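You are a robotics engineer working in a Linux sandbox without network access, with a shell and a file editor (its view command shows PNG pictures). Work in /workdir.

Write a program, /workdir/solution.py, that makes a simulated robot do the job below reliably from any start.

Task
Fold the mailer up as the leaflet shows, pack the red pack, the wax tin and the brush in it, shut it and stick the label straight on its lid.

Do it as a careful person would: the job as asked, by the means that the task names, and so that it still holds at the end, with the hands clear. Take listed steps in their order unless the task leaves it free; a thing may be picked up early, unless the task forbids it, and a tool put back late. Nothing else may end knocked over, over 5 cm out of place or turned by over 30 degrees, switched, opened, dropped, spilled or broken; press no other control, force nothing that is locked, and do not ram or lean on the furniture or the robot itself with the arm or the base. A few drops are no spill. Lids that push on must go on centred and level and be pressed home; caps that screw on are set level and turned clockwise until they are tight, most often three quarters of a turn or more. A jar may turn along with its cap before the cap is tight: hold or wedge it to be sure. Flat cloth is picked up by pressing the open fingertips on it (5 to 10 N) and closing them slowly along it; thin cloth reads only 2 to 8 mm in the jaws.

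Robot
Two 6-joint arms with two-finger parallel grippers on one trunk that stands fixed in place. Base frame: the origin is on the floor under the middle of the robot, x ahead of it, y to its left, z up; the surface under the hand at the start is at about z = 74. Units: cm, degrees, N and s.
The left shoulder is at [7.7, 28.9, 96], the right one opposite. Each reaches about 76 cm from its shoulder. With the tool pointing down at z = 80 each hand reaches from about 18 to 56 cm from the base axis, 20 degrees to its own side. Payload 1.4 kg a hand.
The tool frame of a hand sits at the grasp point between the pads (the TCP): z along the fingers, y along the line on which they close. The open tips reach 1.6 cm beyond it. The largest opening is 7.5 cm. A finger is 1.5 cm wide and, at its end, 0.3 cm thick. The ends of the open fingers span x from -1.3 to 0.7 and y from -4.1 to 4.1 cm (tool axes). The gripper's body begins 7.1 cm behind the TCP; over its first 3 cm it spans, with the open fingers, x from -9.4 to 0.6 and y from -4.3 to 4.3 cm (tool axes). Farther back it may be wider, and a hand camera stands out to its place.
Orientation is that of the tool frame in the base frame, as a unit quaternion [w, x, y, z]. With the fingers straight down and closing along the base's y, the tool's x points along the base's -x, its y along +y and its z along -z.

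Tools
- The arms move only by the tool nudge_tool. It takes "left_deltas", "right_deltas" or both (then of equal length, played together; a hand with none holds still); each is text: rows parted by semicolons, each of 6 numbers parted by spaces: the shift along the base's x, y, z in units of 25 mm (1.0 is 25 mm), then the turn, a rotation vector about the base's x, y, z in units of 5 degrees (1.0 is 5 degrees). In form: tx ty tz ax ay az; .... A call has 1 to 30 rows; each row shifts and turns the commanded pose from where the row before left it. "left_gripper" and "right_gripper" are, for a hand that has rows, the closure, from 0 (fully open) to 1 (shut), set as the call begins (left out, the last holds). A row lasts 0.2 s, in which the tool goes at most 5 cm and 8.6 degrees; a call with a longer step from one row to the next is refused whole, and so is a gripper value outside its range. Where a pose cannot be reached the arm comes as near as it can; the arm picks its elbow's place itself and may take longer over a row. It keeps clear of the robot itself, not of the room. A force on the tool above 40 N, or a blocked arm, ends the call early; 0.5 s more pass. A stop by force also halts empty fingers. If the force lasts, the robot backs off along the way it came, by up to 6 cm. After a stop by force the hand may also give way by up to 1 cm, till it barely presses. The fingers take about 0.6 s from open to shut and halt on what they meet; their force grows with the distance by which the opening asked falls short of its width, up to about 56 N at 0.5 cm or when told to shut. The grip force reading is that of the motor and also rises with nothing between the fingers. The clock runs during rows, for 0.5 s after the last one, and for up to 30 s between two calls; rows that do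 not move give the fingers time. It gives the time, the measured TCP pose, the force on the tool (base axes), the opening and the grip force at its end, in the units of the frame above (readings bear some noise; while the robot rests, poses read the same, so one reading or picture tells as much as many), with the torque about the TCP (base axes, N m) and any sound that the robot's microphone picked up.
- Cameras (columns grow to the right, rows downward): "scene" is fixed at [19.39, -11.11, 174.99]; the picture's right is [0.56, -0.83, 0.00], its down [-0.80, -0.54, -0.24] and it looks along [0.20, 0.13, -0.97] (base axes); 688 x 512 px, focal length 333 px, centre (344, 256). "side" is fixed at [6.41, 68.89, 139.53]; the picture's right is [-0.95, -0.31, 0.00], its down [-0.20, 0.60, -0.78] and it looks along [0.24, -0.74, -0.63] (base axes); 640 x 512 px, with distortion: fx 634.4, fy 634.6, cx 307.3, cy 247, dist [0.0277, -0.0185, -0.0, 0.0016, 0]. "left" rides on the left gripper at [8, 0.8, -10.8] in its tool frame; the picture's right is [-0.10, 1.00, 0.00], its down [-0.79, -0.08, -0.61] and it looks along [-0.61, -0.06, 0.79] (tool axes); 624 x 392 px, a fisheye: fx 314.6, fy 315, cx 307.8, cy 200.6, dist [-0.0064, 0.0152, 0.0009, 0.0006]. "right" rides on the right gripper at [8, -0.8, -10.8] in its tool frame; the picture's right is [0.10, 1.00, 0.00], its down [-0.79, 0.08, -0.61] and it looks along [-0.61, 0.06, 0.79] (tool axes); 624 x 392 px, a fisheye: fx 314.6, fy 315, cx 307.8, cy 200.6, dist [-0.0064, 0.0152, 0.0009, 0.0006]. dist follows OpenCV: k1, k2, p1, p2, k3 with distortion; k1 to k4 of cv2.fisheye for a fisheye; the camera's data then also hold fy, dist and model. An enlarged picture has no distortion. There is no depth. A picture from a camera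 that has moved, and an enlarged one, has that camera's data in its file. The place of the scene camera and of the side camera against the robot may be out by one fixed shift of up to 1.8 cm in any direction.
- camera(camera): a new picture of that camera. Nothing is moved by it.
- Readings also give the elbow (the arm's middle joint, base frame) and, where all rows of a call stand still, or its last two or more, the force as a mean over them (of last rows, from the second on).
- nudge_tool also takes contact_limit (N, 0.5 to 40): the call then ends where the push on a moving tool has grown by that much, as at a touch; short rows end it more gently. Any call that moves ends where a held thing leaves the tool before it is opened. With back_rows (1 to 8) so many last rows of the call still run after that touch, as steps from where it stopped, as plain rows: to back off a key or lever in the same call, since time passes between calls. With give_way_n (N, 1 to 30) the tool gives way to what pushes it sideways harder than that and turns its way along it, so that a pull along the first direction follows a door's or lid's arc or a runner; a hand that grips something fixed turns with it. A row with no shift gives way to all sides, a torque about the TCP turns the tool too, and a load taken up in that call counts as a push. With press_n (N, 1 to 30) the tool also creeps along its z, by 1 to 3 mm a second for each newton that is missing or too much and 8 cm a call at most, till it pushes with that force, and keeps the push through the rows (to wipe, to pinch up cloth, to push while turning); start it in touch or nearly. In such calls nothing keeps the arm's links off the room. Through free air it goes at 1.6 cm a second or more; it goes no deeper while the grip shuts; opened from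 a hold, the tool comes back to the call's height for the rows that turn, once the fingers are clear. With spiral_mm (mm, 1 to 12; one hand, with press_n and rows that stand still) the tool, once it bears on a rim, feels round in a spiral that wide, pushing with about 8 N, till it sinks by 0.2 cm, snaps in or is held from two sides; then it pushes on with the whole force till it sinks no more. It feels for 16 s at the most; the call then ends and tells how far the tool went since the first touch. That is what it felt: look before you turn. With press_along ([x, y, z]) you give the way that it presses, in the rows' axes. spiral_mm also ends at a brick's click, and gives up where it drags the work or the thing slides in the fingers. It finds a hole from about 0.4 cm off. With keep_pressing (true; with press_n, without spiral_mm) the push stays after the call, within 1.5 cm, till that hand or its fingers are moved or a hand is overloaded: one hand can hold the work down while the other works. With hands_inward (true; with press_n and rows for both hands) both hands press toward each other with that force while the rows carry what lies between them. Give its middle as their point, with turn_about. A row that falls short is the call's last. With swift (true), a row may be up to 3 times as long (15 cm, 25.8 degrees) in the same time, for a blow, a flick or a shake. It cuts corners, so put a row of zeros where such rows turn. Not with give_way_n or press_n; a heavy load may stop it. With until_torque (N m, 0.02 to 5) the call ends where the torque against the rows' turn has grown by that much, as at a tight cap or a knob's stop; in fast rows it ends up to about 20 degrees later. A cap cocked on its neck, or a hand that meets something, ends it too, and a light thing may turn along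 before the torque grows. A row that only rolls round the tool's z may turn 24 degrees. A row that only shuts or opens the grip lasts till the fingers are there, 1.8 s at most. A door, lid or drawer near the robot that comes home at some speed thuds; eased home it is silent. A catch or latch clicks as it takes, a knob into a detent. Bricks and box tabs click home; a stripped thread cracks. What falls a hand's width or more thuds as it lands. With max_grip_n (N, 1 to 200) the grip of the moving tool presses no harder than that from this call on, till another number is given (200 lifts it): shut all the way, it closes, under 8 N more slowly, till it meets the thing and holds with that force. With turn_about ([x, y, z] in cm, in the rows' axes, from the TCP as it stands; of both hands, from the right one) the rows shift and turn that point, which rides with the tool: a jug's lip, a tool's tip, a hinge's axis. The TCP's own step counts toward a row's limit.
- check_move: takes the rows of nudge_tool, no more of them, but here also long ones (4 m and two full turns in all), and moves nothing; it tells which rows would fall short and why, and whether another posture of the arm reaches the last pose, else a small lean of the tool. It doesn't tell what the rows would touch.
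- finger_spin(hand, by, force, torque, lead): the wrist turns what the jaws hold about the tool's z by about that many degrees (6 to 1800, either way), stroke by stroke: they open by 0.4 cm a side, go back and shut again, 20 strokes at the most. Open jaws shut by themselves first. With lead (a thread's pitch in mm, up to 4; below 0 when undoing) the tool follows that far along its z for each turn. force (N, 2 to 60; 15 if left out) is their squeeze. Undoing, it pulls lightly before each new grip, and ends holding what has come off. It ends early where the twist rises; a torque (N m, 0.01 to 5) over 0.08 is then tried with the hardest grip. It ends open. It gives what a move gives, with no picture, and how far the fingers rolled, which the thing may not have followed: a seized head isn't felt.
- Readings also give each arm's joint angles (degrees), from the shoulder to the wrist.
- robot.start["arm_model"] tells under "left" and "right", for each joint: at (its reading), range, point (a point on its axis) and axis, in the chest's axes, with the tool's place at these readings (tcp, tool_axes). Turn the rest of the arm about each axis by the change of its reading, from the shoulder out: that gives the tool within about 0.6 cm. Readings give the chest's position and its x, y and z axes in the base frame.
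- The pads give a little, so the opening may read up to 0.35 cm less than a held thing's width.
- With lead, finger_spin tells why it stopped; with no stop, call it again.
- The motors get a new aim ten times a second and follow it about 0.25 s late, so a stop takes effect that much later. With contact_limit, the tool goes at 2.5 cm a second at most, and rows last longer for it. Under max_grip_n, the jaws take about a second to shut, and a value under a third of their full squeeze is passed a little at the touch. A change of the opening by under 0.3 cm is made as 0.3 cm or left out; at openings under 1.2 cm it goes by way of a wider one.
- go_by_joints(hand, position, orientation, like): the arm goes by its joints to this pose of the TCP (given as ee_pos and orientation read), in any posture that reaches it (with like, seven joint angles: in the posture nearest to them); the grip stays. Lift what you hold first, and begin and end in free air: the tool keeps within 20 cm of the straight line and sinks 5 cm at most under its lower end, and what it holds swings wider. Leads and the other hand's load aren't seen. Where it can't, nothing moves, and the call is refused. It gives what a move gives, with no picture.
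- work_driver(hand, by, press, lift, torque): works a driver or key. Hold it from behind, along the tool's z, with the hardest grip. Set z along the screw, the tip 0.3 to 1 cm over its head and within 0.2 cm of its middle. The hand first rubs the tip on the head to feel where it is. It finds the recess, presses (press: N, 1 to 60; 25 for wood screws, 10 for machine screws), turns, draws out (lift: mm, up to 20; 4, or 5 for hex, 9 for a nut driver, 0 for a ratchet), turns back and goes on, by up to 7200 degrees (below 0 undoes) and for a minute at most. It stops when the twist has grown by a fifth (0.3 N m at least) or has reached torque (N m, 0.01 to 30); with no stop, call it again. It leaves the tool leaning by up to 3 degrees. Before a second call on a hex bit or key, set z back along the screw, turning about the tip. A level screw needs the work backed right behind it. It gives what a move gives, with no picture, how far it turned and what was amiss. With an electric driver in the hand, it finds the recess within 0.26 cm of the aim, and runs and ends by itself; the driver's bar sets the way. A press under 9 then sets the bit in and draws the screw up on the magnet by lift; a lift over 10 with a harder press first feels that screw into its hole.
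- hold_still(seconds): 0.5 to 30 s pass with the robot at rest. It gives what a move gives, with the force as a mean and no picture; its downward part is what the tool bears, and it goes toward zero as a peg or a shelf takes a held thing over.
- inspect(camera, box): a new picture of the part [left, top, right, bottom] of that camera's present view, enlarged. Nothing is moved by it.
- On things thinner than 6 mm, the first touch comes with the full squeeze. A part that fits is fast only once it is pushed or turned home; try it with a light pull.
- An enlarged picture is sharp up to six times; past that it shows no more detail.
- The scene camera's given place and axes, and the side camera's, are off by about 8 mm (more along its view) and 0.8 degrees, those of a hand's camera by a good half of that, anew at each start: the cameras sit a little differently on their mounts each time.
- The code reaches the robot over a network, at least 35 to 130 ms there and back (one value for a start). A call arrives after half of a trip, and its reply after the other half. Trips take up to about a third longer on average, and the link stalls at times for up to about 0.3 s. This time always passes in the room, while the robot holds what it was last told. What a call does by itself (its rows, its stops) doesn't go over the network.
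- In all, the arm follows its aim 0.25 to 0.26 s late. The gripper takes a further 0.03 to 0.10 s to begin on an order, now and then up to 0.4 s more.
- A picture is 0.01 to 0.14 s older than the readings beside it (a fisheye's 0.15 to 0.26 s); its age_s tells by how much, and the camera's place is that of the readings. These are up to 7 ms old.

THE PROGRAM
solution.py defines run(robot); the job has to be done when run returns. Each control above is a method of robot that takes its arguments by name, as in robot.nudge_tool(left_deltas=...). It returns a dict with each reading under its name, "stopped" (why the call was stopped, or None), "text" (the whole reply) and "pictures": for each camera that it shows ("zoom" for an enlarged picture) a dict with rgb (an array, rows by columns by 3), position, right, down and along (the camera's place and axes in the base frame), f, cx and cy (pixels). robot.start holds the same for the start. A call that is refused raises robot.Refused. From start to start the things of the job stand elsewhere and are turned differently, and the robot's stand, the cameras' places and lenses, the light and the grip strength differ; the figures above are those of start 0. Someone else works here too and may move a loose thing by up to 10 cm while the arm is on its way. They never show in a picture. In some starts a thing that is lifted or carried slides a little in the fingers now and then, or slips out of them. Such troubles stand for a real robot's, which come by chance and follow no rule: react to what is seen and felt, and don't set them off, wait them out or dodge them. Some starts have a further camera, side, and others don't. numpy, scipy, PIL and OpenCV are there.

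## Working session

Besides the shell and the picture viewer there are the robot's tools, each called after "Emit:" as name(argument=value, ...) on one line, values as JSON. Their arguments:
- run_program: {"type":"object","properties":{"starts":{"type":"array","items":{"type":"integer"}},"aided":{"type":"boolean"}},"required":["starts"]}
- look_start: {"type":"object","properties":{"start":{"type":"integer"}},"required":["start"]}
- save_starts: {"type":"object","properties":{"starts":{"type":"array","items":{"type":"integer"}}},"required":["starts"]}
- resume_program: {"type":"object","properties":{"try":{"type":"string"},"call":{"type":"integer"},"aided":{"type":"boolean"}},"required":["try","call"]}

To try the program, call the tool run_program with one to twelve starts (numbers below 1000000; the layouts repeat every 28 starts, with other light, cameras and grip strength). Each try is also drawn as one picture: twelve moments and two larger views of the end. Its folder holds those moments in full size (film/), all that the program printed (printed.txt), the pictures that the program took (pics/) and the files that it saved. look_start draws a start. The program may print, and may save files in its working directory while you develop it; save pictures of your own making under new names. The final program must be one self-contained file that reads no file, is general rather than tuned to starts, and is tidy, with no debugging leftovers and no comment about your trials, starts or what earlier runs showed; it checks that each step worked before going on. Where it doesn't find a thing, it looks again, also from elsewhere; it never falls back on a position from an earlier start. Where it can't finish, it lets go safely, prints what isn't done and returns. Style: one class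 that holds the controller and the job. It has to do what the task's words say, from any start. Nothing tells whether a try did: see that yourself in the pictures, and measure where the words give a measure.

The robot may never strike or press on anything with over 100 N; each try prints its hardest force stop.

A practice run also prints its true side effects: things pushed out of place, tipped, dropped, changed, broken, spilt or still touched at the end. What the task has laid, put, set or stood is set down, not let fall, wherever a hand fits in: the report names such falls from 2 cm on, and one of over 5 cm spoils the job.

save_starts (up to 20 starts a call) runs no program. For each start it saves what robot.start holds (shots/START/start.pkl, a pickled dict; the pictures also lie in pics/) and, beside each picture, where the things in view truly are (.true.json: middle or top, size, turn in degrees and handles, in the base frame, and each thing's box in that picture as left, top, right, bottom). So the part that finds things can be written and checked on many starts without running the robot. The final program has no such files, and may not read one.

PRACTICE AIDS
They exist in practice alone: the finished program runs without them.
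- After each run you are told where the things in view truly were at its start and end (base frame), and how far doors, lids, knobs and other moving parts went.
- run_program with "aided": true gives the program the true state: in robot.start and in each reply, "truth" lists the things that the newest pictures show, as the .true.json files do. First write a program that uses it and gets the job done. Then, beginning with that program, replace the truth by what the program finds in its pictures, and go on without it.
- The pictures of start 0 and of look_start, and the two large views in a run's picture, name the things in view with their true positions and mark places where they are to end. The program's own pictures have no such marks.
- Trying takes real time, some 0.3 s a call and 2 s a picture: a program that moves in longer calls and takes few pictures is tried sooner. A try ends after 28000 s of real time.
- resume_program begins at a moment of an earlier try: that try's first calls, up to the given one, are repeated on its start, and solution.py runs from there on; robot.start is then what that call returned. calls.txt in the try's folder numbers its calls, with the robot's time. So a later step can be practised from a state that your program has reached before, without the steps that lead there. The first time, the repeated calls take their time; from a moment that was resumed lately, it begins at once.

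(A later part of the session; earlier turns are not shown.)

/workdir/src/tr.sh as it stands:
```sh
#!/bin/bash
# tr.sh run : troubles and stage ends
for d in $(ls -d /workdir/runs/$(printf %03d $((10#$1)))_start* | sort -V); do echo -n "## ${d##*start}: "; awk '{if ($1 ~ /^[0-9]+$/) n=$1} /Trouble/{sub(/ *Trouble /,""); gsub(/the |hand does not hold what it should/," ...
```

```bash
cd /workdir/src; ls -la; wc -l *.py | tail -40; ./tr.sh 132 | tail -80
```

```text
total 280
drwxr-xr-x  2 agent agent  4096 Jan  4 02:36 .
drwxr-xr-x 10 agent agent  4096 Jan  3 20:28 ..
-rw-r--r--  1 agent agent  2115 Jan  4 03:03 const.py
-rw-r--r--  1 agent agent 15260 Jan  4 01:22 ctl.py
-rw-r--r--  1 agent agent  1402 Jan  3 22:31 dry.py
-rw-r--r--  1 agent agent   119 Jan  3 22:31 e.py
-rw-r--r--  1 agent agent  1035 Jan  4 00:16 e1.py
-rw-r--r--  1 agent agent    93 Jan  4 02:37 e2.py
-rw-r--r--  1 agent agent   544 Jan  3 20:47 e3.py
-rw-r--r--  1 agent agent   486 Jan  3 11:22 ed.py
-rw-r--r--  1 agent agent 16280 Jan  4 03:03 finish.py
-rw-r--r--  1 agent agent 22231 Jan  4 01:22 fold.py
-rw-r--r--  1 agent agent  7498 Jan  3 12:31 geo.py
-rw-r--r--  1 agent agent  4907 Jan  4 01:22 harness.py
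-rwxr-xr-x  1 agent agent   356 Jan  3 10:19 lg.sh
-rw-r--r--  1 agent agent  1352 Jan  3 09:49 lib.py
-rwxr-xr-x  1 agent agent   184 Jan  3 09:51 mk.sh
-rw-r--r--  1 agent agent  7554 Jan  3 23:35 model.py
-rw-r--r--  1 agent agent   350 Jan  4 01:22 off.py
-rw-r--r--  1 agent agent  2583 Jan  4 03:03 p_.py
-rw-r--r--  1 agent agent  7891 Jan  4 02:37 plan.py
-rwxr-xr-x  1 agent agent   212 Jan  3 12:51 r.sh
-rw-r--r--  1 agent agent  9650 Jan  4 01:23 see.py
-rw-r--r--  1 agent agent 16607 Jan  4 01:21 sight.py
-rw-r--r--  1 agent agent   941 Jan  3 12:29 t10.py
-rw-r--r--  1 agent agent   382 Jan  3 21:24 t11.py
-rw-r--r--  1 agent agent   493 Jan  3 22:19 t12.py
-rw-r--r--  1 agent agent   761 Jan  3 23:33 t13.py
-rw-r--r--  1 agent agent   560 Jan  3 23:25 t14.py
-rw-r--r--  1 agent agent   650 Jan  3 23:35 t15.py
-rw-r--r--  1 agent agent   717 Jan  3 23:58 t16.py
-rw-r--r--  1 agent agent   764 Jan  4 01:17 t17.py
-rw-r--r--  1 agent agent   837 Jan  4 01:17 t18.py
-rw-r--r--  1 agent agent   746 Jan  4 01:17 t19.py
-rw-r--r--  1 agent agent   338 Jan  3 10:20 t2.py
-rw-r--r--  1 agent agent  1715 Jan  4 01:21 t20.py
-rw-r--r--  1 agent agent   982 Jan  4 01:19 t21.py
-rw-r--r--  1 agent agent  1091 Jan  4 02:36 t22.py
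-rw-r--r--  1 agent agent  1380 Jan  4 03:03 t23.py
-rw-r--r--  1 agent agent   914 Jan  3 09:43 t3.py
-rw-r--r--  1 agent agent  1056 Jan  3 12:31 t4.py
-rw-r--r--  1 agent agent  1135 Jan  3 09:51 t5.py
-rw-r--r--  1 agent agent  1952 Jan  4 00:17 t6.py
-rw-r--r--  1 agent agent   532 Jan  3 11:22 t7.py
-rw-r--r--  1 agent agent   931 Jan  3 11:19 t8.py
-rw-r--r--  1 agent agent  1390 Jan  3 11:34 t9.py
-rwxr-xr-x  1 agent agent   475 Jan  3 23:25 tr.sh
-rw-r--r--  1 agent agent   440 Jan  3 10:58 v1.py
-rw-r--r--  1 agent agent   322 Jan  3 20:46 v2.py
    15 e1.py
     3 e2.py
    12 e3.py
     8 ed.py
   311 finish.py
   458 fold.py
   188 geo.py
    78 harness.py
    20 lib.py
   157 model.py
     6 off.py
    36 p_.py
   140 plan.py
   166 see.py
   307 sight.py
    15 t10.py
     5 t11.py
     6 t12.py
    11 t13.py
    10 t14.py
    12 t15.py
    13 t16.py
    12 t17.py
    12 t18.py
     9 t19.py
     4 t2.py
    31 t20.py
    21 t21.py
    14 t22.py
    22 t23.py
    13 t3.py
    18 t4.py
    14 t5.py
    28 t6.py
     8 t7.py
    20 t8.py
    20 t9.py
    11 v1.py
     7 v2.py
  2576 total
## 3:  left arm cannot reach [50. 13. 87.] travel| right arm cannot reach [52. 5. 87.] travel|59 MEASURING|85 FINDING|315 right carry_item|347 right carry_item|548 FOLDING|616 PACKING|737 SHUTTING|815 LABELLING|
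## 4:  right arm cannot reach [46. 3. 87.] travel|61 MEASURING|87 FINDING|521 FOLDING|590 PACKING|711 SHUTTING|735 stopped in row 2 (left hand): force on tool pass..send|740 STOP 110.0 102.0 [retry fetch_label take_label go move]|829 LABELLING|
## 5: 63 MEASURING|89 FINDING|110 right carry_item|548 FOLDING|617 PACKING|738 SHUTTING|838 LABELLING|
## 6:  left arm cannot reach [50. 9. 87.] travel| right arm cannot reach [51. 0. 87.] travel|59 MEASURING|85 FINDING|530 FOLDING|624 PACKING|706 left lid wing is not folded shut|
## 7: 63 MEASURING|89 FINDING|502 FOLDING|569 PACKING|689 SHUTTING|763 LABELLING|
## 9: 63 MEASURING|89 FINDING|661 FOLDING|698 right carry_item|776 PACKING|904 SHUTTING|904 label cannot be reached fetch_label|917 label cannot be reached fetch_label|930 label cannot be reached fetch_label|
## 10: 63 MEASURING|89 FINDING|451 FOLDING|541 PACKING|660 SHUTTING|756 LABELLING|
## 11:  right arm cannot reach [49. 0. 87.] travel|61 MEASURING|87 FINDING|539 FOLDING|582 right carry_item|582 wax tin was not found carry_item|657 wax tin was not found carry_item|731 wax tin was not found carry_item|
## 14:  no clear way for left arm to [30. 24. 86.] travel|61 MEASURING|89 FINDING|669 FOLDING|756 PACKING|878 SHUTTING|951 LABELLING|
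## 15: 63 MEASURING|89 FINDING|469 FOLDING|555 PACKING|675 SHUTTING|752 LABELLING|
## 16: 63 MEASURING|89 FINDING|604 FOLDING|692 PACKING|811 lid is not shut retry|836 SHUTTING|912 LABELLING|
## 19: 63 MEASURING|89 FINDING|605 FOLDING|676 PACKING|795 SHUTTING|888 LABELLING|
```

```bash
cd /workdir/src; cat finish.py
```

```text
    # Shutting and labelling

    def hold_tuck(self, arm):
        """Take the tuck flap, and hold the lid upright and the mailer down."""
        def spot(u, z):
            return self.at((u, arm.side * 4.5, z), lean(arm, 90, 35))

        u = carry(panel_frame("tuck flap", self.folds), (26.5, 0, 0))[0]
        self.travel(arm, spot(u, 25), 5, max_grip_n=200, within=0.25)
        self.go(arm, spot(u, 19.8))
        self.go(arm, spot(5.65, 19.8), grip=2)
        self.jaws(arm, 0)
        self.held(arm, 0.1, 0.7)
        self.go(arm, spot(5.65, 19.6), 3, 7)
        self.folds.update({"lid": 0, "tuck flap": 0})

    def wing_spot(self, arm, u, v):
        return self.at((u, arm.side * v, 11.8), lean(arm, 90, 60 - 6 * arm.side), (-0.5, -arm.side * 2.7, 1.55))

    def pinch_wing(self, arm):
        """Wrap a wing of the upright lid around with one finger, and pinch it to the lid."""
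        self.travel(arm, self.wing_spot(arm, 8.5, 12), 5.4, max_grip_n=200, within=0.3)
        self.go(arm, [self.wing_spot(arm, *point) for point in ((4.5, 12), (2.1, 11.3), (1.5, 9), (2, 7.2), (2.9, 6.3))], 5)
        self.jaws(arm, 0, 40)
        self.held(arm, 0.38, 1.3)
        self.folds[arm.name + " lid wing"] = 170

    def leave_wing(self, arm):
        self.jaws(arm, 5.4)
        self.go(arm, [self.wing_spot(arm, 2.5, 8.5), self.wing_spot(arm, 2.5, 12)], 8)
        self.folds[arm.name + " lid wing"] = 92

    def crease_tuck(self, arm):
        grasp = inverse(self.box) @ self.aimed(arm)

        def spot(tilt):
            return self.box @ about(vec(5.65, 0, 17.1), (0, -tilt, 0)) @ grasp

        top = self.reach_of(arm, spot, range(20, 66, 3))
        self.go(arm, [spot(tilt) for tilt in np.linspace(0, top, 8)], 6)
        self.peek('bent %d' % top)
        self.go(arm, [spot(tilt) for tilt in np.linspace(top, top / 2, 4)], 8)
        self.let_go(arm, 3, 5)

    def tuck_in(self):
        """The right hand leads the lid down by its edge; the left bends the flap under, so that it enters behind the front wall."""
        arm, other = self.left, self.right
        grasp, places = inverse(self.box) @ self.aimed(other), np.linspace(place_of(self.box), self.make_room("tuck"), 9)

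        def hold(lid, place=places[-1]):
            return on_table(*place) @ about(vec(5.65, 0, LID), (0, -lid, 0)) @ grasp

        def flap(lower, tuck):
            frame = self.box @ panel_frame("tuck flap", {"back wall": 90, "lid": self.folds["lid"] + self.folds["back wall"] - 90 + lower, "tuck flap": tuck})
            rotation = self.box[:3, :3] @ lean(arm, 90, 36, -tuck / 12)
            return tip_at(carry(frame, (26, 1.5, 0)), rotation, vec(0.3, -3.5, 1.55)), frame[:3, :3] @ vec(0.3, 0, 2 + tuck / 40)

        def bend(*lowered):
            self.go(other, hold(52), 5, 3)
            self.folds["lid"] = 50
            self.look("lid", "tuck flap")
            self.travel(arm, flap(0, self.folds["tuck flap"] - 25)[0], 7, max_grip_n=200, within=0.25)
            for lower, tuck in [*product([0], np.linspace(self.folds["tuck flap"] + 10, 112, 5)), *product(lowered, [112])]:
                spot, push = flap(lower, tuck)
                self.move({arm.name: spot, other.name: hold(52 + 1.15 * lower)}, 3, {arm.name: push, other.name: -push * (1, 1, 0.5)}, rest=1)
                if tuck > 111: self.peek('l%d %s' % (lower, (self.where(arm) - spot)[:3, 3].round(1)))
            self.move({arm.name: self.at((-0.5, 1.5, 14.5 - lower / 6), lean(arm, 90, 36), (0.3, 3.5, 1.55)), other.name: self.aimed(other)}, 4)
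            self.folds.update({"lid": self.folds["lid"] + lower, "tuck flap": 60 + 2 * lower})
            self.travel(arm, self.at((-5, 16, 15), lean(arm, 90, 30)))

        self.stand_by(arm)
        self.go(other, [hold(*stage) for stage in zip(np.linspace(0, 52, 9), places)], 5, 3)
        for lowered in [()] + [(6, 12, 18)] * 4:
            self.held(other, 0.38, 1.3)
            try:
                bend(*lowered)
                self.look("tuck flap")
            except Trouble:
                self.stand_by(arm)
                continue
            if lowered and self.folds["tuck flap"] > 82 and self.folds["base"] < 5:
                break
        else:
            raise Trouble("the tuck flap does not go in")
        self.folds["lid"] = 66
        self.touch_lid(5)
        self.let_go(other, 1.8, 7)
        self.folds["right lid wing"] = 100
        self.go(arm, self.lid_spot(0), 4, 8)
        self.folds.update({"lid": 90, "tuck flap": 88})
        self.rise(arm, 1.5)

    def lid_spot(self, height):
        return self.at((-2.5, 2, LID + 0.15 + height), lean(self.left, 90, 36), (0.3, 0, 1.55))

    def touch_lid(self, force):
        height = 8.15 * np.tan(np.radians(90 - max(self.folds["lid"], 55)))
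        self.travel(self.left, self.lid_spot(height + 1.5), 0, max_grip_n=200)
        self.go(self.left, self.lid_spot(height), 3, force)

    def press_lid(self):
        """Press the lid home; the fingertips feel whether it is down, the cameras see whether it springs up again."""
        self.touch_lid(3)
        self.go(self.left, self.lid_spot(0), 4, 14)
        gap = carry(inverse(self.box) @ self.where(self.left), (0.3, 0, 1.55))[2] - LID
        self.log('gap', gap)
        self.rise(self.left, 4)
        self.overlook("lid")
        if gap > 0.8 or self.folds["lid"] < 66:
            raise Trouble("the lid is not shut")
        self.folds["lid"] = 90
        self.look()

    def shut(self):
        def left_wing():
            self.hold_tuck(self.right)
            self.pinch_wing(self.left)
            self.leave_wing(self.left)
            self.let_go(self.right, 4, up=6)
            self.stand_by(self.left)
            self.stand_by(self.right)

        def right_wing():
            self.overlook("lid", "tuck flap")
            self.hold_tuck(self.left)
            self.pinch_wing(self.right)
            self.go(self.right, self.aimed(self.right), press=4)

        self.overlook("lid", "tuck flap")
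        self.insist("left lid wing", 80, left_wing, 4, "lid", "tuck flap", "left lid wing")
        self.retry(right_wing, 4)
        self.crease_tuck(self.left)
        self.look("tuck flap")
        self.tuck_in()
        self.retry(self.press_lid)

    def reaches(self, arm, tool, width, across=np.inf):
        """Whether an arm gets to a pose with ease, and with its links no farther than `across` on the other arm's side."""
        gap = min(clearance(arm.side, tool, width, CHEST), hand_corners(arm.side, tool, width)[:, 2].min() - TABLE)
        angles = self.postures(arm, tool, 0.05) if gap > 0.5 else None
        return angles is not None and angles[2] < 149 and (-arm.side * arm_balls(arm, angles)[:, 1]).max() < across

    def hook_spots(self, angles, width, *points):
        """Poses that put the lower fingertip at points along and above the label on its feeder."""
        seat, tip = self.things["label feeder"] @ LABEL_SEAT, TIP - (0, angles[2] * width / 2, 0)
        return [seat @ tip_at((u, 0, z), label_hold(*angles), tip) for u, z in points]

    def plan_label(self):
        """The handiest way to take the label and lay it on the lid: the hand, its two orientations and the mailer's place."""
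        feeder = carry(self.things["label feeder"], solid_points("label feeder"))
        places, lid = [place_of(self.box)] + [vec(42, -5, yaw) for yaw in (0, -14, -24, -34, -44)], block(range(-6, 7), range(-10, 11), LID)

        @lru_cache(None)
        def takes(name, *angles):
            arm, wide = self.arms[name], LABEL_DIPS[angles[0]]
            tools = self.hook_spots(angles, wide, (-5.1, -1.4), (-3.7, -1.4)) + self.hook_spots(angles, 0, (-3.1, 0.2), (-1, 5))
            return all(clearance(arm.side, tool, width, feeder, 2) > 0.2 and self.reaches(arm, tool, width)
                       for tool, width in zip(tools, (wide, wide, 0, 0)))

        @lru_cache(None)
        def lays(name, index, *angles):
            arm, tools = self.arms[name], [tip_at((u, 0, LID + z), label_hold(*angles)) for u, z in ((-2.8, 0.9), (-6, 2.5), (0, 7))]
            boxes = [on_table(*places[index] + (0, 0, yaw)) for yaw in ((5, -5) if index else (0,))]
            return (clearance(arm.side, tools[0], 1.4, lid, 2) > 0.3
                    and all(self.reaches(arm, box @ tool, 1.4, 11) for box in boxes for tool in tools))

        options = product((("left", 1), ("left", -1), ("right", -1)), np.arange(-60, 61, 7.5), LABEL_DIPS, (40, 54, 68, 76), range(len(places)))
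        costs = {(name, flip, skew, take, lay, index): (skew / 20 + self.arms[name].side / 2) ** 2 + ((take - 45) / 14) ** 2 + lay / 14 + 2 * np.sqrt(index)
                 for (name, flip), skew, take, lay, index in options}
        for name, flip, skew, take, lay, index in sorted(costs, key=costs.get):
            if takes(name, take, skew, flip) and lays(name, index, lay, skew, flip):
                self.log('label plan', name, flip, skew, take, lay, places[index])
                return self.arms[name], (take, skew, flip), (lay, skew, flip), places[index]
        raise Trouble("the label cannot be reached")

    def take_label(self, arm, angles):
        """Lift the label's free end with one finger, close the other on it and peel it off."""
        seat, spots, wide = self.things["label feeder"] @ LABEL_SEAT, partial(self.hook_spots, angles), LABEL_DIPS[angles[0]]
        for depth in (1.4, 1.8, 1.1):
            self.travel(arm, *spots(wide, (-5.3, 1.5)), wide, max_grip_n=200, within=0.2)
            self.go(arm, spots(wide, (-5.1, -depth)), 4, within=0.2)
            self.peek('under')
            self.go(arm, spots(wide, (-3.7, -depth), (-3.1, 0.2)), 2, rest=0)
            for width in np.linspace(wide, 0, int(wide) + 1)[1:]:
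                self.go(arm, spots(width, (-3.1, 0.2)), 1, grip=width, rest=1)
            self.jaws(arm, 0)
            self.peek('pinched')
            self.go(arm, spots(0, (-2.6, 2), (-1, 5)), 3, rest=0)
            with suppress(Trouble):
                self.go(arm, spots(0, (0, 7.5)), 3, rest=0)
                self.go(arm, spots(0, (1, 10)), 3)
            self.peek('peeled')
            view = self.view(arm.name)
            if covered(evidence(view, "label"), solid_mask(view, carry(seat, block((-1, 4), (-2.5, 2.5), 0)))) <= 0:
                return
        raise Trouble("the label does not come off the feeder")

    def dab_spot(self, arm, u, height):
        return self.at((u, 0, LID + height), turn((0, 15, 0)) @ lean(arm, 80, 30), (0.3, 0, 1.55))

    def sight_label(self, arm):
        """With this hand's camera over the lid, find the label's place on it, or None."""
        lens, frame, obstacles, options = vec(8, 0, -10.8), self.box @ pose(LID * UP), self.obstacles(arm), []
        for aside, angles in product((0, 4, 8, 14), block((50, 75, 100, 125), (-25, -15, -5, 5), (0, 15, -15))):
            goal = self.at((0, arm.side * aside, LID + 19), lean(arm, *angles), lens)
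            options.append((np.arccos(unit(carry(inverse(goal), frame[:3, 3]) - lens) @ vec(-0.3, 0, 0.95)) + aside / 30, goal))
        for _, goal in sorted(options, key=lambda option: option[0]):
            angles = self.postures(arm, goal, 0.1)
            if angles is not None and room(arm, angles, 1, obstacles) > 1.3:
                self.travel(arm, goal, 0, max_grip_n=200)
                break
        seen = find_label([self.view(name, self.mailer_points(self.box)) for name in (*self.cameras[:-2], arm.name)], frame)
        return None if seen is None else place_of(inverse(frame) @ seen)

    def fetch_label(self):
        """Set the mailer right for the label and peel that off; gives the hand and its orientation over the lid."""
        self.sight_feeder()
        for _ in range(4):
            arm, take, lay, place = self.plan_label()
            if np.allclose(place, place_of(self.box)):
                break
            self.slide(place)
        self.park(self.right)
        if arm is self.right:
            self.travel(self.left, pose((16, 62, 102), lean(self.left, -60, 5)))
        self.take_label(arm, take)
        return arm, lay

    def lay_label(self, arm, dip, skew, flip):
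        """Set the label straight over the lid and lay it down, far end first; the other hand holds that end while this one lets go."""
        other, shift = self.other(arm), vec(1, 0, 0)
        arc = [vec(4.25, 0) + 7.3 * cos_sin(180 - angle) for angle in np.linspace(dip, 6, 5)]

        def spot(u, z):
            return self.at(shift + (u, 0, LID + z), label_hold(dip, skew, flip))

        self.travel(arm, spot(*arc[0] + (0, 5)), extra=2)
        for step in (partial(self.stand_by, other), self.look):
            with suppress(Trouble):
                step()
        for _ in range(3):
            self.go(arm, spot(*arc[0] + (0, 2.4)), 4, within=0.15)
            frame = self.box @ pose(shift + (4.25, 0, LID + 2.4), turn((0, dip, 0))) @ pose((-4.25, 0, 0))
            views = [self.view(name, self.mailer_points(self.box)) for name in self.cameras[:-2]]
            seen = find_label([view for view in views if unit((view.camera - frame)[:3, 3]) @ frame[:3, 2] > 0.45], frame)
            if seen is None:
                break
            twist = place_of(inverse(frame) @ seen)[2]
            self.log('air', twist, carry(inverse(self.box) @ seen, (4.25, 0, 0)))
            if abs(twist) < 4.5:
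                shift += np.clip((4.25, 0, 0) - carry(inverse(self.box) @ seen, (4.25, 0, 0)), (-1, -2, 0), (1, 2, 0))
                break
            skew -= 0.7 * twist
        with suppress(Trouble):
            self.go(arm, spot(*arc[0] + (0, 2)), 4, within=0.15)
            self.go(arm, [spot(*point) for point in arc], 3)
            self.travel(other, self.dab_spot(other, 3.1, 3), 0, max_grip_n=200, within=0.2)
            self.go(other, self.dab_spot(other, 3.1, 0), 3, 6)
        self.jaws(arm, 1.4)
        with suppress(Trouble):
            self.go(arm, [spot(-4, 1.4), spot(-5.2, 1.8), spot(-6, 2.5)], 2)
            self.go(arm, spot(-8, 3.2), 2)
        self.peek('left it')

    def rub_label(self, arm):
        """Press the label on from end to end; gives its place on the lid, or None."""
        self.rise(arm, 3)
        self.stand_by(arm)
        self.overlook()
        self.travel(arm, self.dab_spot(arm, 2, 2), 0, max_grip_n=200)
        for u in (2, 0.6, -0.8, -2.2, -3.5):
            self.go(arm, self.dab_spot(arm, u, 1.2), rest=0)
            self.go(arm, self.dab_spot(arm, u, 0), 3, 6)
            self.rise(arm, 1)
        return self.sight_label(arm)

    def sight_feeder(self):
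        for _ in range(3):
            known = self.things["label feeder"]
            self.hover(self.left, (known @ LABEL_SEAT)[:3, 3])
            view = self.view("left")
            self.things["label feeder"] = fit_solid([view], "label feeder", place_of(known) + block((0, -5, 5), (0, -5, 5), 0))[0]
            if np.linalg.norm((known - self.things["label feeder"])[:2, 3]) < 2:
                break

    def label(self):
        for _ in range(4):
            arm, angles = self.retry(self.fetch_label)
            self.lay_label(arm, *angles)
            place = self.retry(partial(self.rub_label, self.other(arm)))
            self.log('label', place, self.truth.get('label', {}).get('yaw', 0) - self.truth.get('mailer', {}).get('yaw', 0))
            if place is not None:
                break
        if place is None or abs(place[2]) > 6:
            raise Trouble("the label does not lie straight on the lid")

    def run(self):
        steps = (("measuring the blank", partial(self.retry, self.calibrate)), ("finding the things", partial(self.retry, self.survey)),
                 ("folding the mailer", self.fold_up), ("packing it", self.pack), ("shutting it", self.shut), ("labelling it", self.label))
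        for index, (_, step) in enumerate(steps):
            try:
                step()
                self.log('DONE', _); self.save()
            except Trouble as trouble:
                print("Stopped: %s. Not done: %s." % (trouble, ", ".join(name for name, _ in steps[index:])))
                self.withdraw()
                break
        for arm in self.arms.values():
            with suppress(Trouble):
                self.park(arm)
```

```bash
cd /workdir/src; cat plan.py const.py; cat lg.sh; ./lg.sh 132_6 | tail -50
```

```text
    # Making room, and packing

    def mailer_points(self, box):
        return carry(box, np.vstack([carry(panel_frame(name, self.folds), panel_points(name)) for name in PANELS]))

    def stage_poses(self, stage, box):
        for names, u, v, z, *angles in STAGES[stage][1]:
            for arm in map(self.arms.get, names):
                rotation = lean(arm, *angles)
                yield arm, box @ pose(vec(u, arm.side * v, z) - rotation @ TIP, rotation)

    def choose_place(self, stage):
        """The least cost and its place for the mailer at a stage: clear of what must stay, and in easy reach of both arms."""
        fixed = np.vstack([carry(self.things["label feeder"], solid_points("label feeder")), CHEST]
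                          + [carry(self.things["leaflet"], solid_points("leaflet") + (0, side, 0)) for side in (-20, 20)])
        tree, card, best = KDTree(fixed), self.mailer_points(np.eye(4))[::3], (np.inf, None)
        places = np.vstack([place_of(self.box), block(np.arange(27, 44), np.arange(-26, 13), np.arange(-20, 31, 10))])
        costs = (places - STAGES[stage][0]) ** 2 @ vec(0.15, 0.04, 0.015)
        costs[0] -= 2
        for index in np.argsort(costs):
            cost, box = costs[index], on_table(*places[index])
            if cost >= best[0]:
                break
            poses = list(self.stage_poses(stage, box))
            margin = 1.8 if index else 0.3
            if tree.query(carry(box, card), distance_upper_bound=2)[0].min() < margin:
                continue
            if any(clearance(arm.side, tool, 2, fixed) < 0.7 * margin for arm, tool in poses):
                continue
            for arm, tool in poses:
                angles = self.postures(arm, tool, 0.15) if cost < best[0] else None
                cost += np.inf if angles is None else 0.04 * max(0, angles[2] - 144) ** 2
            if cost < best[0]:
                best = cost, places[index]
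        return best

    def make_room(self, stage):
        """Choose the mailer's place for a stage and set aside the items that would be in the way."""
        _, place = self.choose_place(stage)
        if place is None:
            raise Trouble("there is no room to work on the %s" % stage)
        swept = [self.mailer_points(on_table(*stop)) for stop in np.linspace(place_of(self.box), place, 6)]
        swept = np.vstack(swept + [hand_corners(arm.side, tool, 4) for arm, tool in self.stage_poses(stage, on_table(*place))])
        tree = KDTree(swept[swept[:, 2] < TABLE + 4, :2])
        ahead = [name for name in ITEMS if name in self.things and tree.query(carry(self.things[name], SOLIDS[name])[:, :2])[0].min() < 1.8]
        for name in sorted(ahead, key=lambda name: self.things[name][0, 3]):
            self.carry_item(name, lambda: self.spare_places(name, swept))
        return place

    def spare_places(self, name, taken):
        """Free places on the table for an item, the handiest first."""
        taken = np.vstack([taken] + [carry(frame, solid_points(other)) for other, frame in self.things.items() if other != name])
        spots = GRID[::4, ::4][ndimage.minimum_filter(self.bare, 17)[::4, ::4]][:, :2]
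        spots = spots[KDTree(taken[:, :2]).query(spots)[0] > 7.5]
        spots = sorted(spots, key=lambda spot: np.hypot(*(spot - (53, -36))))
        return [on_table(*spot, heading_of(spot - self.right.points[0, :2])) for spot in spots[:30] + spots[30:210:6]]

    def choose_grasp(self, name, targets, pitches):
        """A hold on an item with which the right arm can take it up and set it on one of the targets."""
        arm, frame = self.right, self.things[name]
        width, obstacles = min(7.5, 2 * SOLIDS[name][:, 1].max() + 2.8), self.obstacles(arm, name)
        for shift, skew in product((0, 1.7, -1.7), (0, 18, -18)) if pitches is PITCHES else [(0, 0)]:
            options = []
            for spin, pitch, roll in block(skew + np.arange(0, 360, 30 if name == "wax tin" else 180), pitches, (0, -12, 12)):
                rotation = lean(arm, 0, pitch, roll)
                grasp = tip_at((0, 0, 0), rotation, (-0.25, 0, 1.1))
                grasp[2, 3] += 0.1 - carry(grasp, block((-1, 0.5), (-width / 2, width / 2), 1.6))[:, 2].min()
                tool = frame @ pose((shift, 0, 0), turn((0, 0, spin))) @ grasp
                gap = clearance(arm.side, tool, width, CHEST)
                angles = self.postures(arm, tool, 0.08) if gap > 0.8 else None
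                if angles is not None and room(arm, angles, width, obstacles[obstacles[:, 0] > 16]) > 0:
                    options.append((abs(roll) + abs(pitch - 30) / 5 + abs(angles[5]) / 20 + max(0, angles[2] - 135) + 15 / gap, tool, grasp))
            for _, tool, grasp in sorted(options, key=lambda option: option[0])[:6]:
                for target in targets:
                    if self.postures(arm, target @ grasp, 0.08) is not None:
                        return tool, target, grasp, width
        return None

    def packed(self, name):
        return self.folds["left outer wall"] > 80 and np.all(np.abs(inverse(self.box) @ self.things[name])[:2, 3] < (5, 8.5))

    def set_down(self, arm, tool, height):
        self.travel(arm, pose(height * UP) @ tool, extra=1.5, within=0.2)
        self.go(arm, pose(1.2 * UP) @ tool, 6)
        self.go(arm, pose(0.1 * UP) @ tool, 3)

    def carry_item(self, name, targets, pitches=PITCHES, height=4, aside=0.0):
        """Take an item up and set it down on one of `targets()`, by way of a spare place if no one hold suits both."""
        arm, size = self.right, 2 * SOLIDS[name][:, 1].max()
        for _ in range(8):
            self.locate(name)
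            if self.packed(name):
                return
            direct = self.choose_grasp(name, targets(), pitches)
            plan = direct or self.choose_grasp(name, self.spare_places(name, self.mailer_points(self.box)), PITCHES)
            if plan is None:
                break
            tool, target, grasp, width = plan
            try:
                self.travel(arm, pose(UP) @ tool @ pose(-2.5 * UP), width, max_grip_n=200, within=0.2)
                if self.has_moved(name):
                    continue
                self.go(arm, pose(0.4 * UP) @ tool, 5, rest=0)
                self.go(arm, pose(-0.3 * UP) @ tool, 3, 3)
                self.log('table', (self.where(arm) - tool)[:3, 3].round(1))
                self.relax(arm)
                self.jaws(arm, 0, 14 if name == "red pack" else 28)
                self.held(arm, size - 0.7, size + 0.35)
                del self.things[name]
                self.go(arm, pose(UP) @ tool @ pose(-3.5 * UP), 8)
                self.set_down(arm, target @ grasp, height)
                if direct and aside:
                    self.go(arm, target @ pose((0, aside, 0.1)) @ grasp, 3)
                self.held(arm, size - 0.7, size + 0.6)
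                self.things[name] = target
            except Trouble:
                direct = None
                if name not in self.things and arm.width > 1:
                    self.set_down(arm, tool, 4)
            self.jaws(arm, arm.width + 1)
            self.rise(arm, height)
            if direct:
                return
        raise Trouble("the %s could not be moved" % name)

    def put_in(self, name, v, aside):
        self.stand_by(self.right)
        self.retry(partial(self.look, "lid"))
        self.park(self.left)
        self.carry_item(name, lambda: [self.box @ pose((0.3, v, CARD))], (32, 38), 8, aside)

    def pack(self):
        if not np.allclose(self.make_room("lid"), place_of(self.box)):
            self.retry(partial(self.take_side, "lid"))
            self.let_go(self.right, 3.5, 3, 5)
            self.overlook()
        for name, v, aside in zip(ITEMS, (4.6, -1.8, -5.3), (0, 1.4, 0)):
            self.retry(partial(self.put_in, name, v, aside))
            del self.things[name]


# Where each hand looks at the blank from: ahead, outward and above its middle, then yaw, pitch and roll.
STUDY_POSES = ((0, 10, 20, 0, 0, 0), (0, 6, 15, 40, 5, 0), (2, 8, 15, 90, 5, 0), (8, 4, 13, 100, 15, 10),
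               (0, 10, 13, 90, 30, 0), (-4, 14, 13, 90, 46, 0), (-4, 4, 12, 60, 25, -15), (-4, 0, 12, 20, 15, 15),
               (-1, 6, 12, 0, 30, 0), (-1, 16, 12, 0, 15, 38), (0, 8, 13, 0, 26, 22), (4, 10, 13, -20, 8, 10))
# Where each hand looks over the table from: x, distance to its own side, yaw.
SURVEY_POSES = ((32, 42, 70), (46, 38, 0), (48, 22, 70), (34, 22, 70), (40, 8, 0))
# For each stage: the best place for the mailer, and the hardest hand poses as hands, u, v outward, z, yaw, pitch, roll.
STAGES = {
    "back ears": ((32, 0, 0), ((HANDS, 8.5, 15.9, 0.7, 0, 25, 30), (HANDS, 8, 10.5, 1, 0, 18, -36), (HANDS, 2.5, 8, 0.5, 50, 26, 8),
                               (HANDS, 8, 15.5, 0, 0, 10, 0))),
    "back wall": ((37, 1, 0), ((HANDS, 0, 14.5, 0.5, 80, 20, 0), (HANDS, 8.4, 9.5, 2.4, 0, -8, 0))),
    "front": ((39, 2, 0), ((HANDS, -10.8, 11.8, 2.6, 90, 40, 0), (HANDS, -5.6, 4, 4, 90, 35, 0), (HANDS, 3.2, 14.5, 1.5, 90, 20, 0))),
    "right side": ((40, 0, 0), ((HANDS, 8.4, 9.5, 2.4, 0, 8, 0), (HANDS, 5, 9.4, 3.7, 0, 52, 0), (["left"], -1.5, 9.4, 9, 0, 38, 0),
                                (["right"], 0, 24.5, 1.2, 0, 10, 42), (["right"], -2.3, 19, 7, 0, 16, 35))),
    "left side": ((39, -3, 0), ((["left"], 0, 24.5, 1.2, 0, 10, 42), (["left"], -2.3, 10, 2.6, 0, 18, 0), (["left"], -2.3, 19, 7, 0, 16, 35),
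                                (["left"], 0, 4.4, 5, 0, 30, 18), (["right"], 0, 9.4, 4, 0, 30, 0))),
    "lid": ((38, -4, 0), ((HANDS, 5.65, 4.5, 25, 90, 35, 0), (["left"], 10, 12, 11.8, 90, 54, 0),
                          (["right"], 10, 12, 11.8, 90, 68, 0))),
    "tuck": ((41, -4, 13), ((["right"], 0.4, 6.3, 7.8, 90, 66, -77), (["left"], -1, 1.5, 7.5, 90, 36, -10))),
}
PITCHES = (-42, -33, -23, -12, -4, 5, 14, 23, 32, 42, 50)
# How steeply a hand may dip to take the label, and how far it then opens.
LABEL_DIPS = {40: 4, 50: 4, 60: 4, 68: 5.4, 75: 7.5}
#!/bin/bash
# lg.sh run_start from to
d=$(ls -d /workdir/runs/$(printf %03d $((10#${1%_*})))_start${1#*_}); echo "## $1"
awk -v a=${2:-0} -v b=${3:-99999} '{if ($1 ~ /^[0-9]+$/) n=$1} n>=a && n<=b' $d/log.txt | sed -E 's/(\.[0-9]{2})[0-9]+/\1/g; s/np.float64|array//g; s/ +/ /g; s/\[ /[/g; s/ \]/]/g; s/ t0 / /; s/look //; s/'"'"'//g' | tr '\n' '|' ; echo
## 132_6
 Trouble the left arm cannot reach [50. 9. 87.] travel| Trouble the right arm cannot reach [51. 0. 87.] travel|56 calibrated 0.95 24|57 scene 245 0.98 [0.03 -0.87 -0.17 0.59 0. -0.21]|59 scene 291 0.98 [0.06 -0.4 0.19 0.23 0.04 0.01]|59 DONE measuring the blank|85 DONE finding the things|99 slid [30.7 -1.3 0.]|104 [33.4 0.4 -4.8] |113 touch -0.75 -0.60 0.23|114 nip left back ear -0.54|123 [33.4 0.4 -4.8] LBE=3|131 touch -1.0 -0.93 0.22|132 nip left back ear -0.90|141 [33.2 0.4 -5.8] LBE=14|156 [33.2 0.4 -5.8] LBE=94|164 touch -0.75 -0.58 0.22|165 nip right back ear -0.52|174 [33.2 0.4 -5.8] RBE=3|181 touch -1.0 -0.86 0.22|182 nip right back ear -0.79|191 [33. 0.5 -4.8] RBE=13|205 [33. 0.6 -3.8] RBE=94|219 slid [40. 4.3 0.]|224 [39. 3.2 -6.8] |234 slid [40. 2.72 0.]|239 [40.4 2.9 -2.8] |247 touch -0.75 -0.45 0.18|249 touch -0.98 -0.62 0.19|250 nip front wall -0.43|259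 [40.7 2.8 -3.8] FW=13|278 stood 8.9 34 4.2 7.37 [42. 2.2 3.2] FW=44|286 laid 4.22 4.73 [42. 2.2 3.2] |291 [39.7 1.6 2.2] FW=38|304 stood 7.8 34 4.22 7.41 [39.9 1.5 3.2] FW=109|312 laid 4.22 3.63 [40. 1.5 3.2] FW=148 LFE=-30 RFE=-30|317 [39.9 0.8 5.2] FW=70 LFE=-11 RFE=-11|332 stood 7.6 34 4.2 7.37 [40.2 0.7 6.2] FW=106|340 laid 4.22 3.63 [40.2 0.7 6.2] FW=148 LFE=-34 RFE=-34|345 [39.8 0.4 6.2] FW=88 LFE=-15 RFE=-15|351 held right 0.24|357 held left 0.53|366 [40.7 0.6 6.2] LFE=98|370 held left 0.24|375 held right 0.51|384 [41.5 0.5 6.2] RFE=98|388 there brush 0.67 [-0.2 0.]|390 table [-0.3 -0.2 -0.2]|393 held right 3.32|397 held right 3.32|405 [41.5 0.5 6.2] |408 level -0.74|408 held left 0.22|414 [41.2 0.6 7.2] BW=46 LBE=87|418 level 47.0|418 held right 0.22|425 [40.5 0.3 6.2] BW=87 RBE=87|425 miss 88 0|431 held left 0.22|438 [40.5 0.3 5.2] LBE=90 LFE=90|447 curled 0.22 0.0 [40.7 0.5 5.2] RBE=90 RFE=93 RIW=28 ROW=89 RWT=98|463 held right 1.87|464 squeezed 1.96|466 SOUND heard: click, click|473 [40.8 0.5 6.2] RFE=90 RIW=99 RWT=80|480 [40.8 0.5 5.2] |483 held right 0.86|488 [40.8 0.6 5.2] |497 curled 0.0 0.86 [40.9 0.4 5.2] LIW=29 LOW=88 LWT=98|513 held left 1.87|514 squeezed 1.91|516 SOUND heard: click, click|523 [41.2 0.2 3.2] LIW=99 LWT=81|530 [41.2 0.2 3.2] |530 DONE folding the mailer|533 held right 0.86|538 [38.3 -3.8 0.2] |546 [38.2 -3.8 -0.8] |550 [38.2 -3.8 -0.8] |555 there red pack 0.88 [6.6 4.1]|561 there red pack 0.91 [0. 0.1]|563 table [-0.3 -0.1 -0.2]|566 held right 4.4|573 held right 4.4|579 [37.9 -3.2 -2.8] BW=89|587 there wax tin 0.8 [0.1 0.]|589 table [-0.3 -0.1 -0.3]|592 held right 4.88|599 held right 4.88|605 [38. -2.9 -2.8] |611 there brush 0.67 [0. 0.]|613 table [-0.2 0.1 -0.2]|616 held right 3.32|622 held right 3.32|624 DONE packing it|629 [37.7 -3.5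 -0.8] |634 held right 0.2|639 held left 0.46|649 [37.5 -3.5 -0.8] LLW=98 LLW?78/98|653 held right 0.22|658 held left 0.55|668 [37.4 -3.5 0.2] LLW=102 LLW?80/102|672 held right 0.2|677 held left 0.53|687 [37.3 -3.5 0.2] LLW?77/103|691 held right 0.2|696 held left 0.55|706 [37.3 -3.5 0.2] LLW?77/103| Trouble the left lid wing is not folded shut|
```

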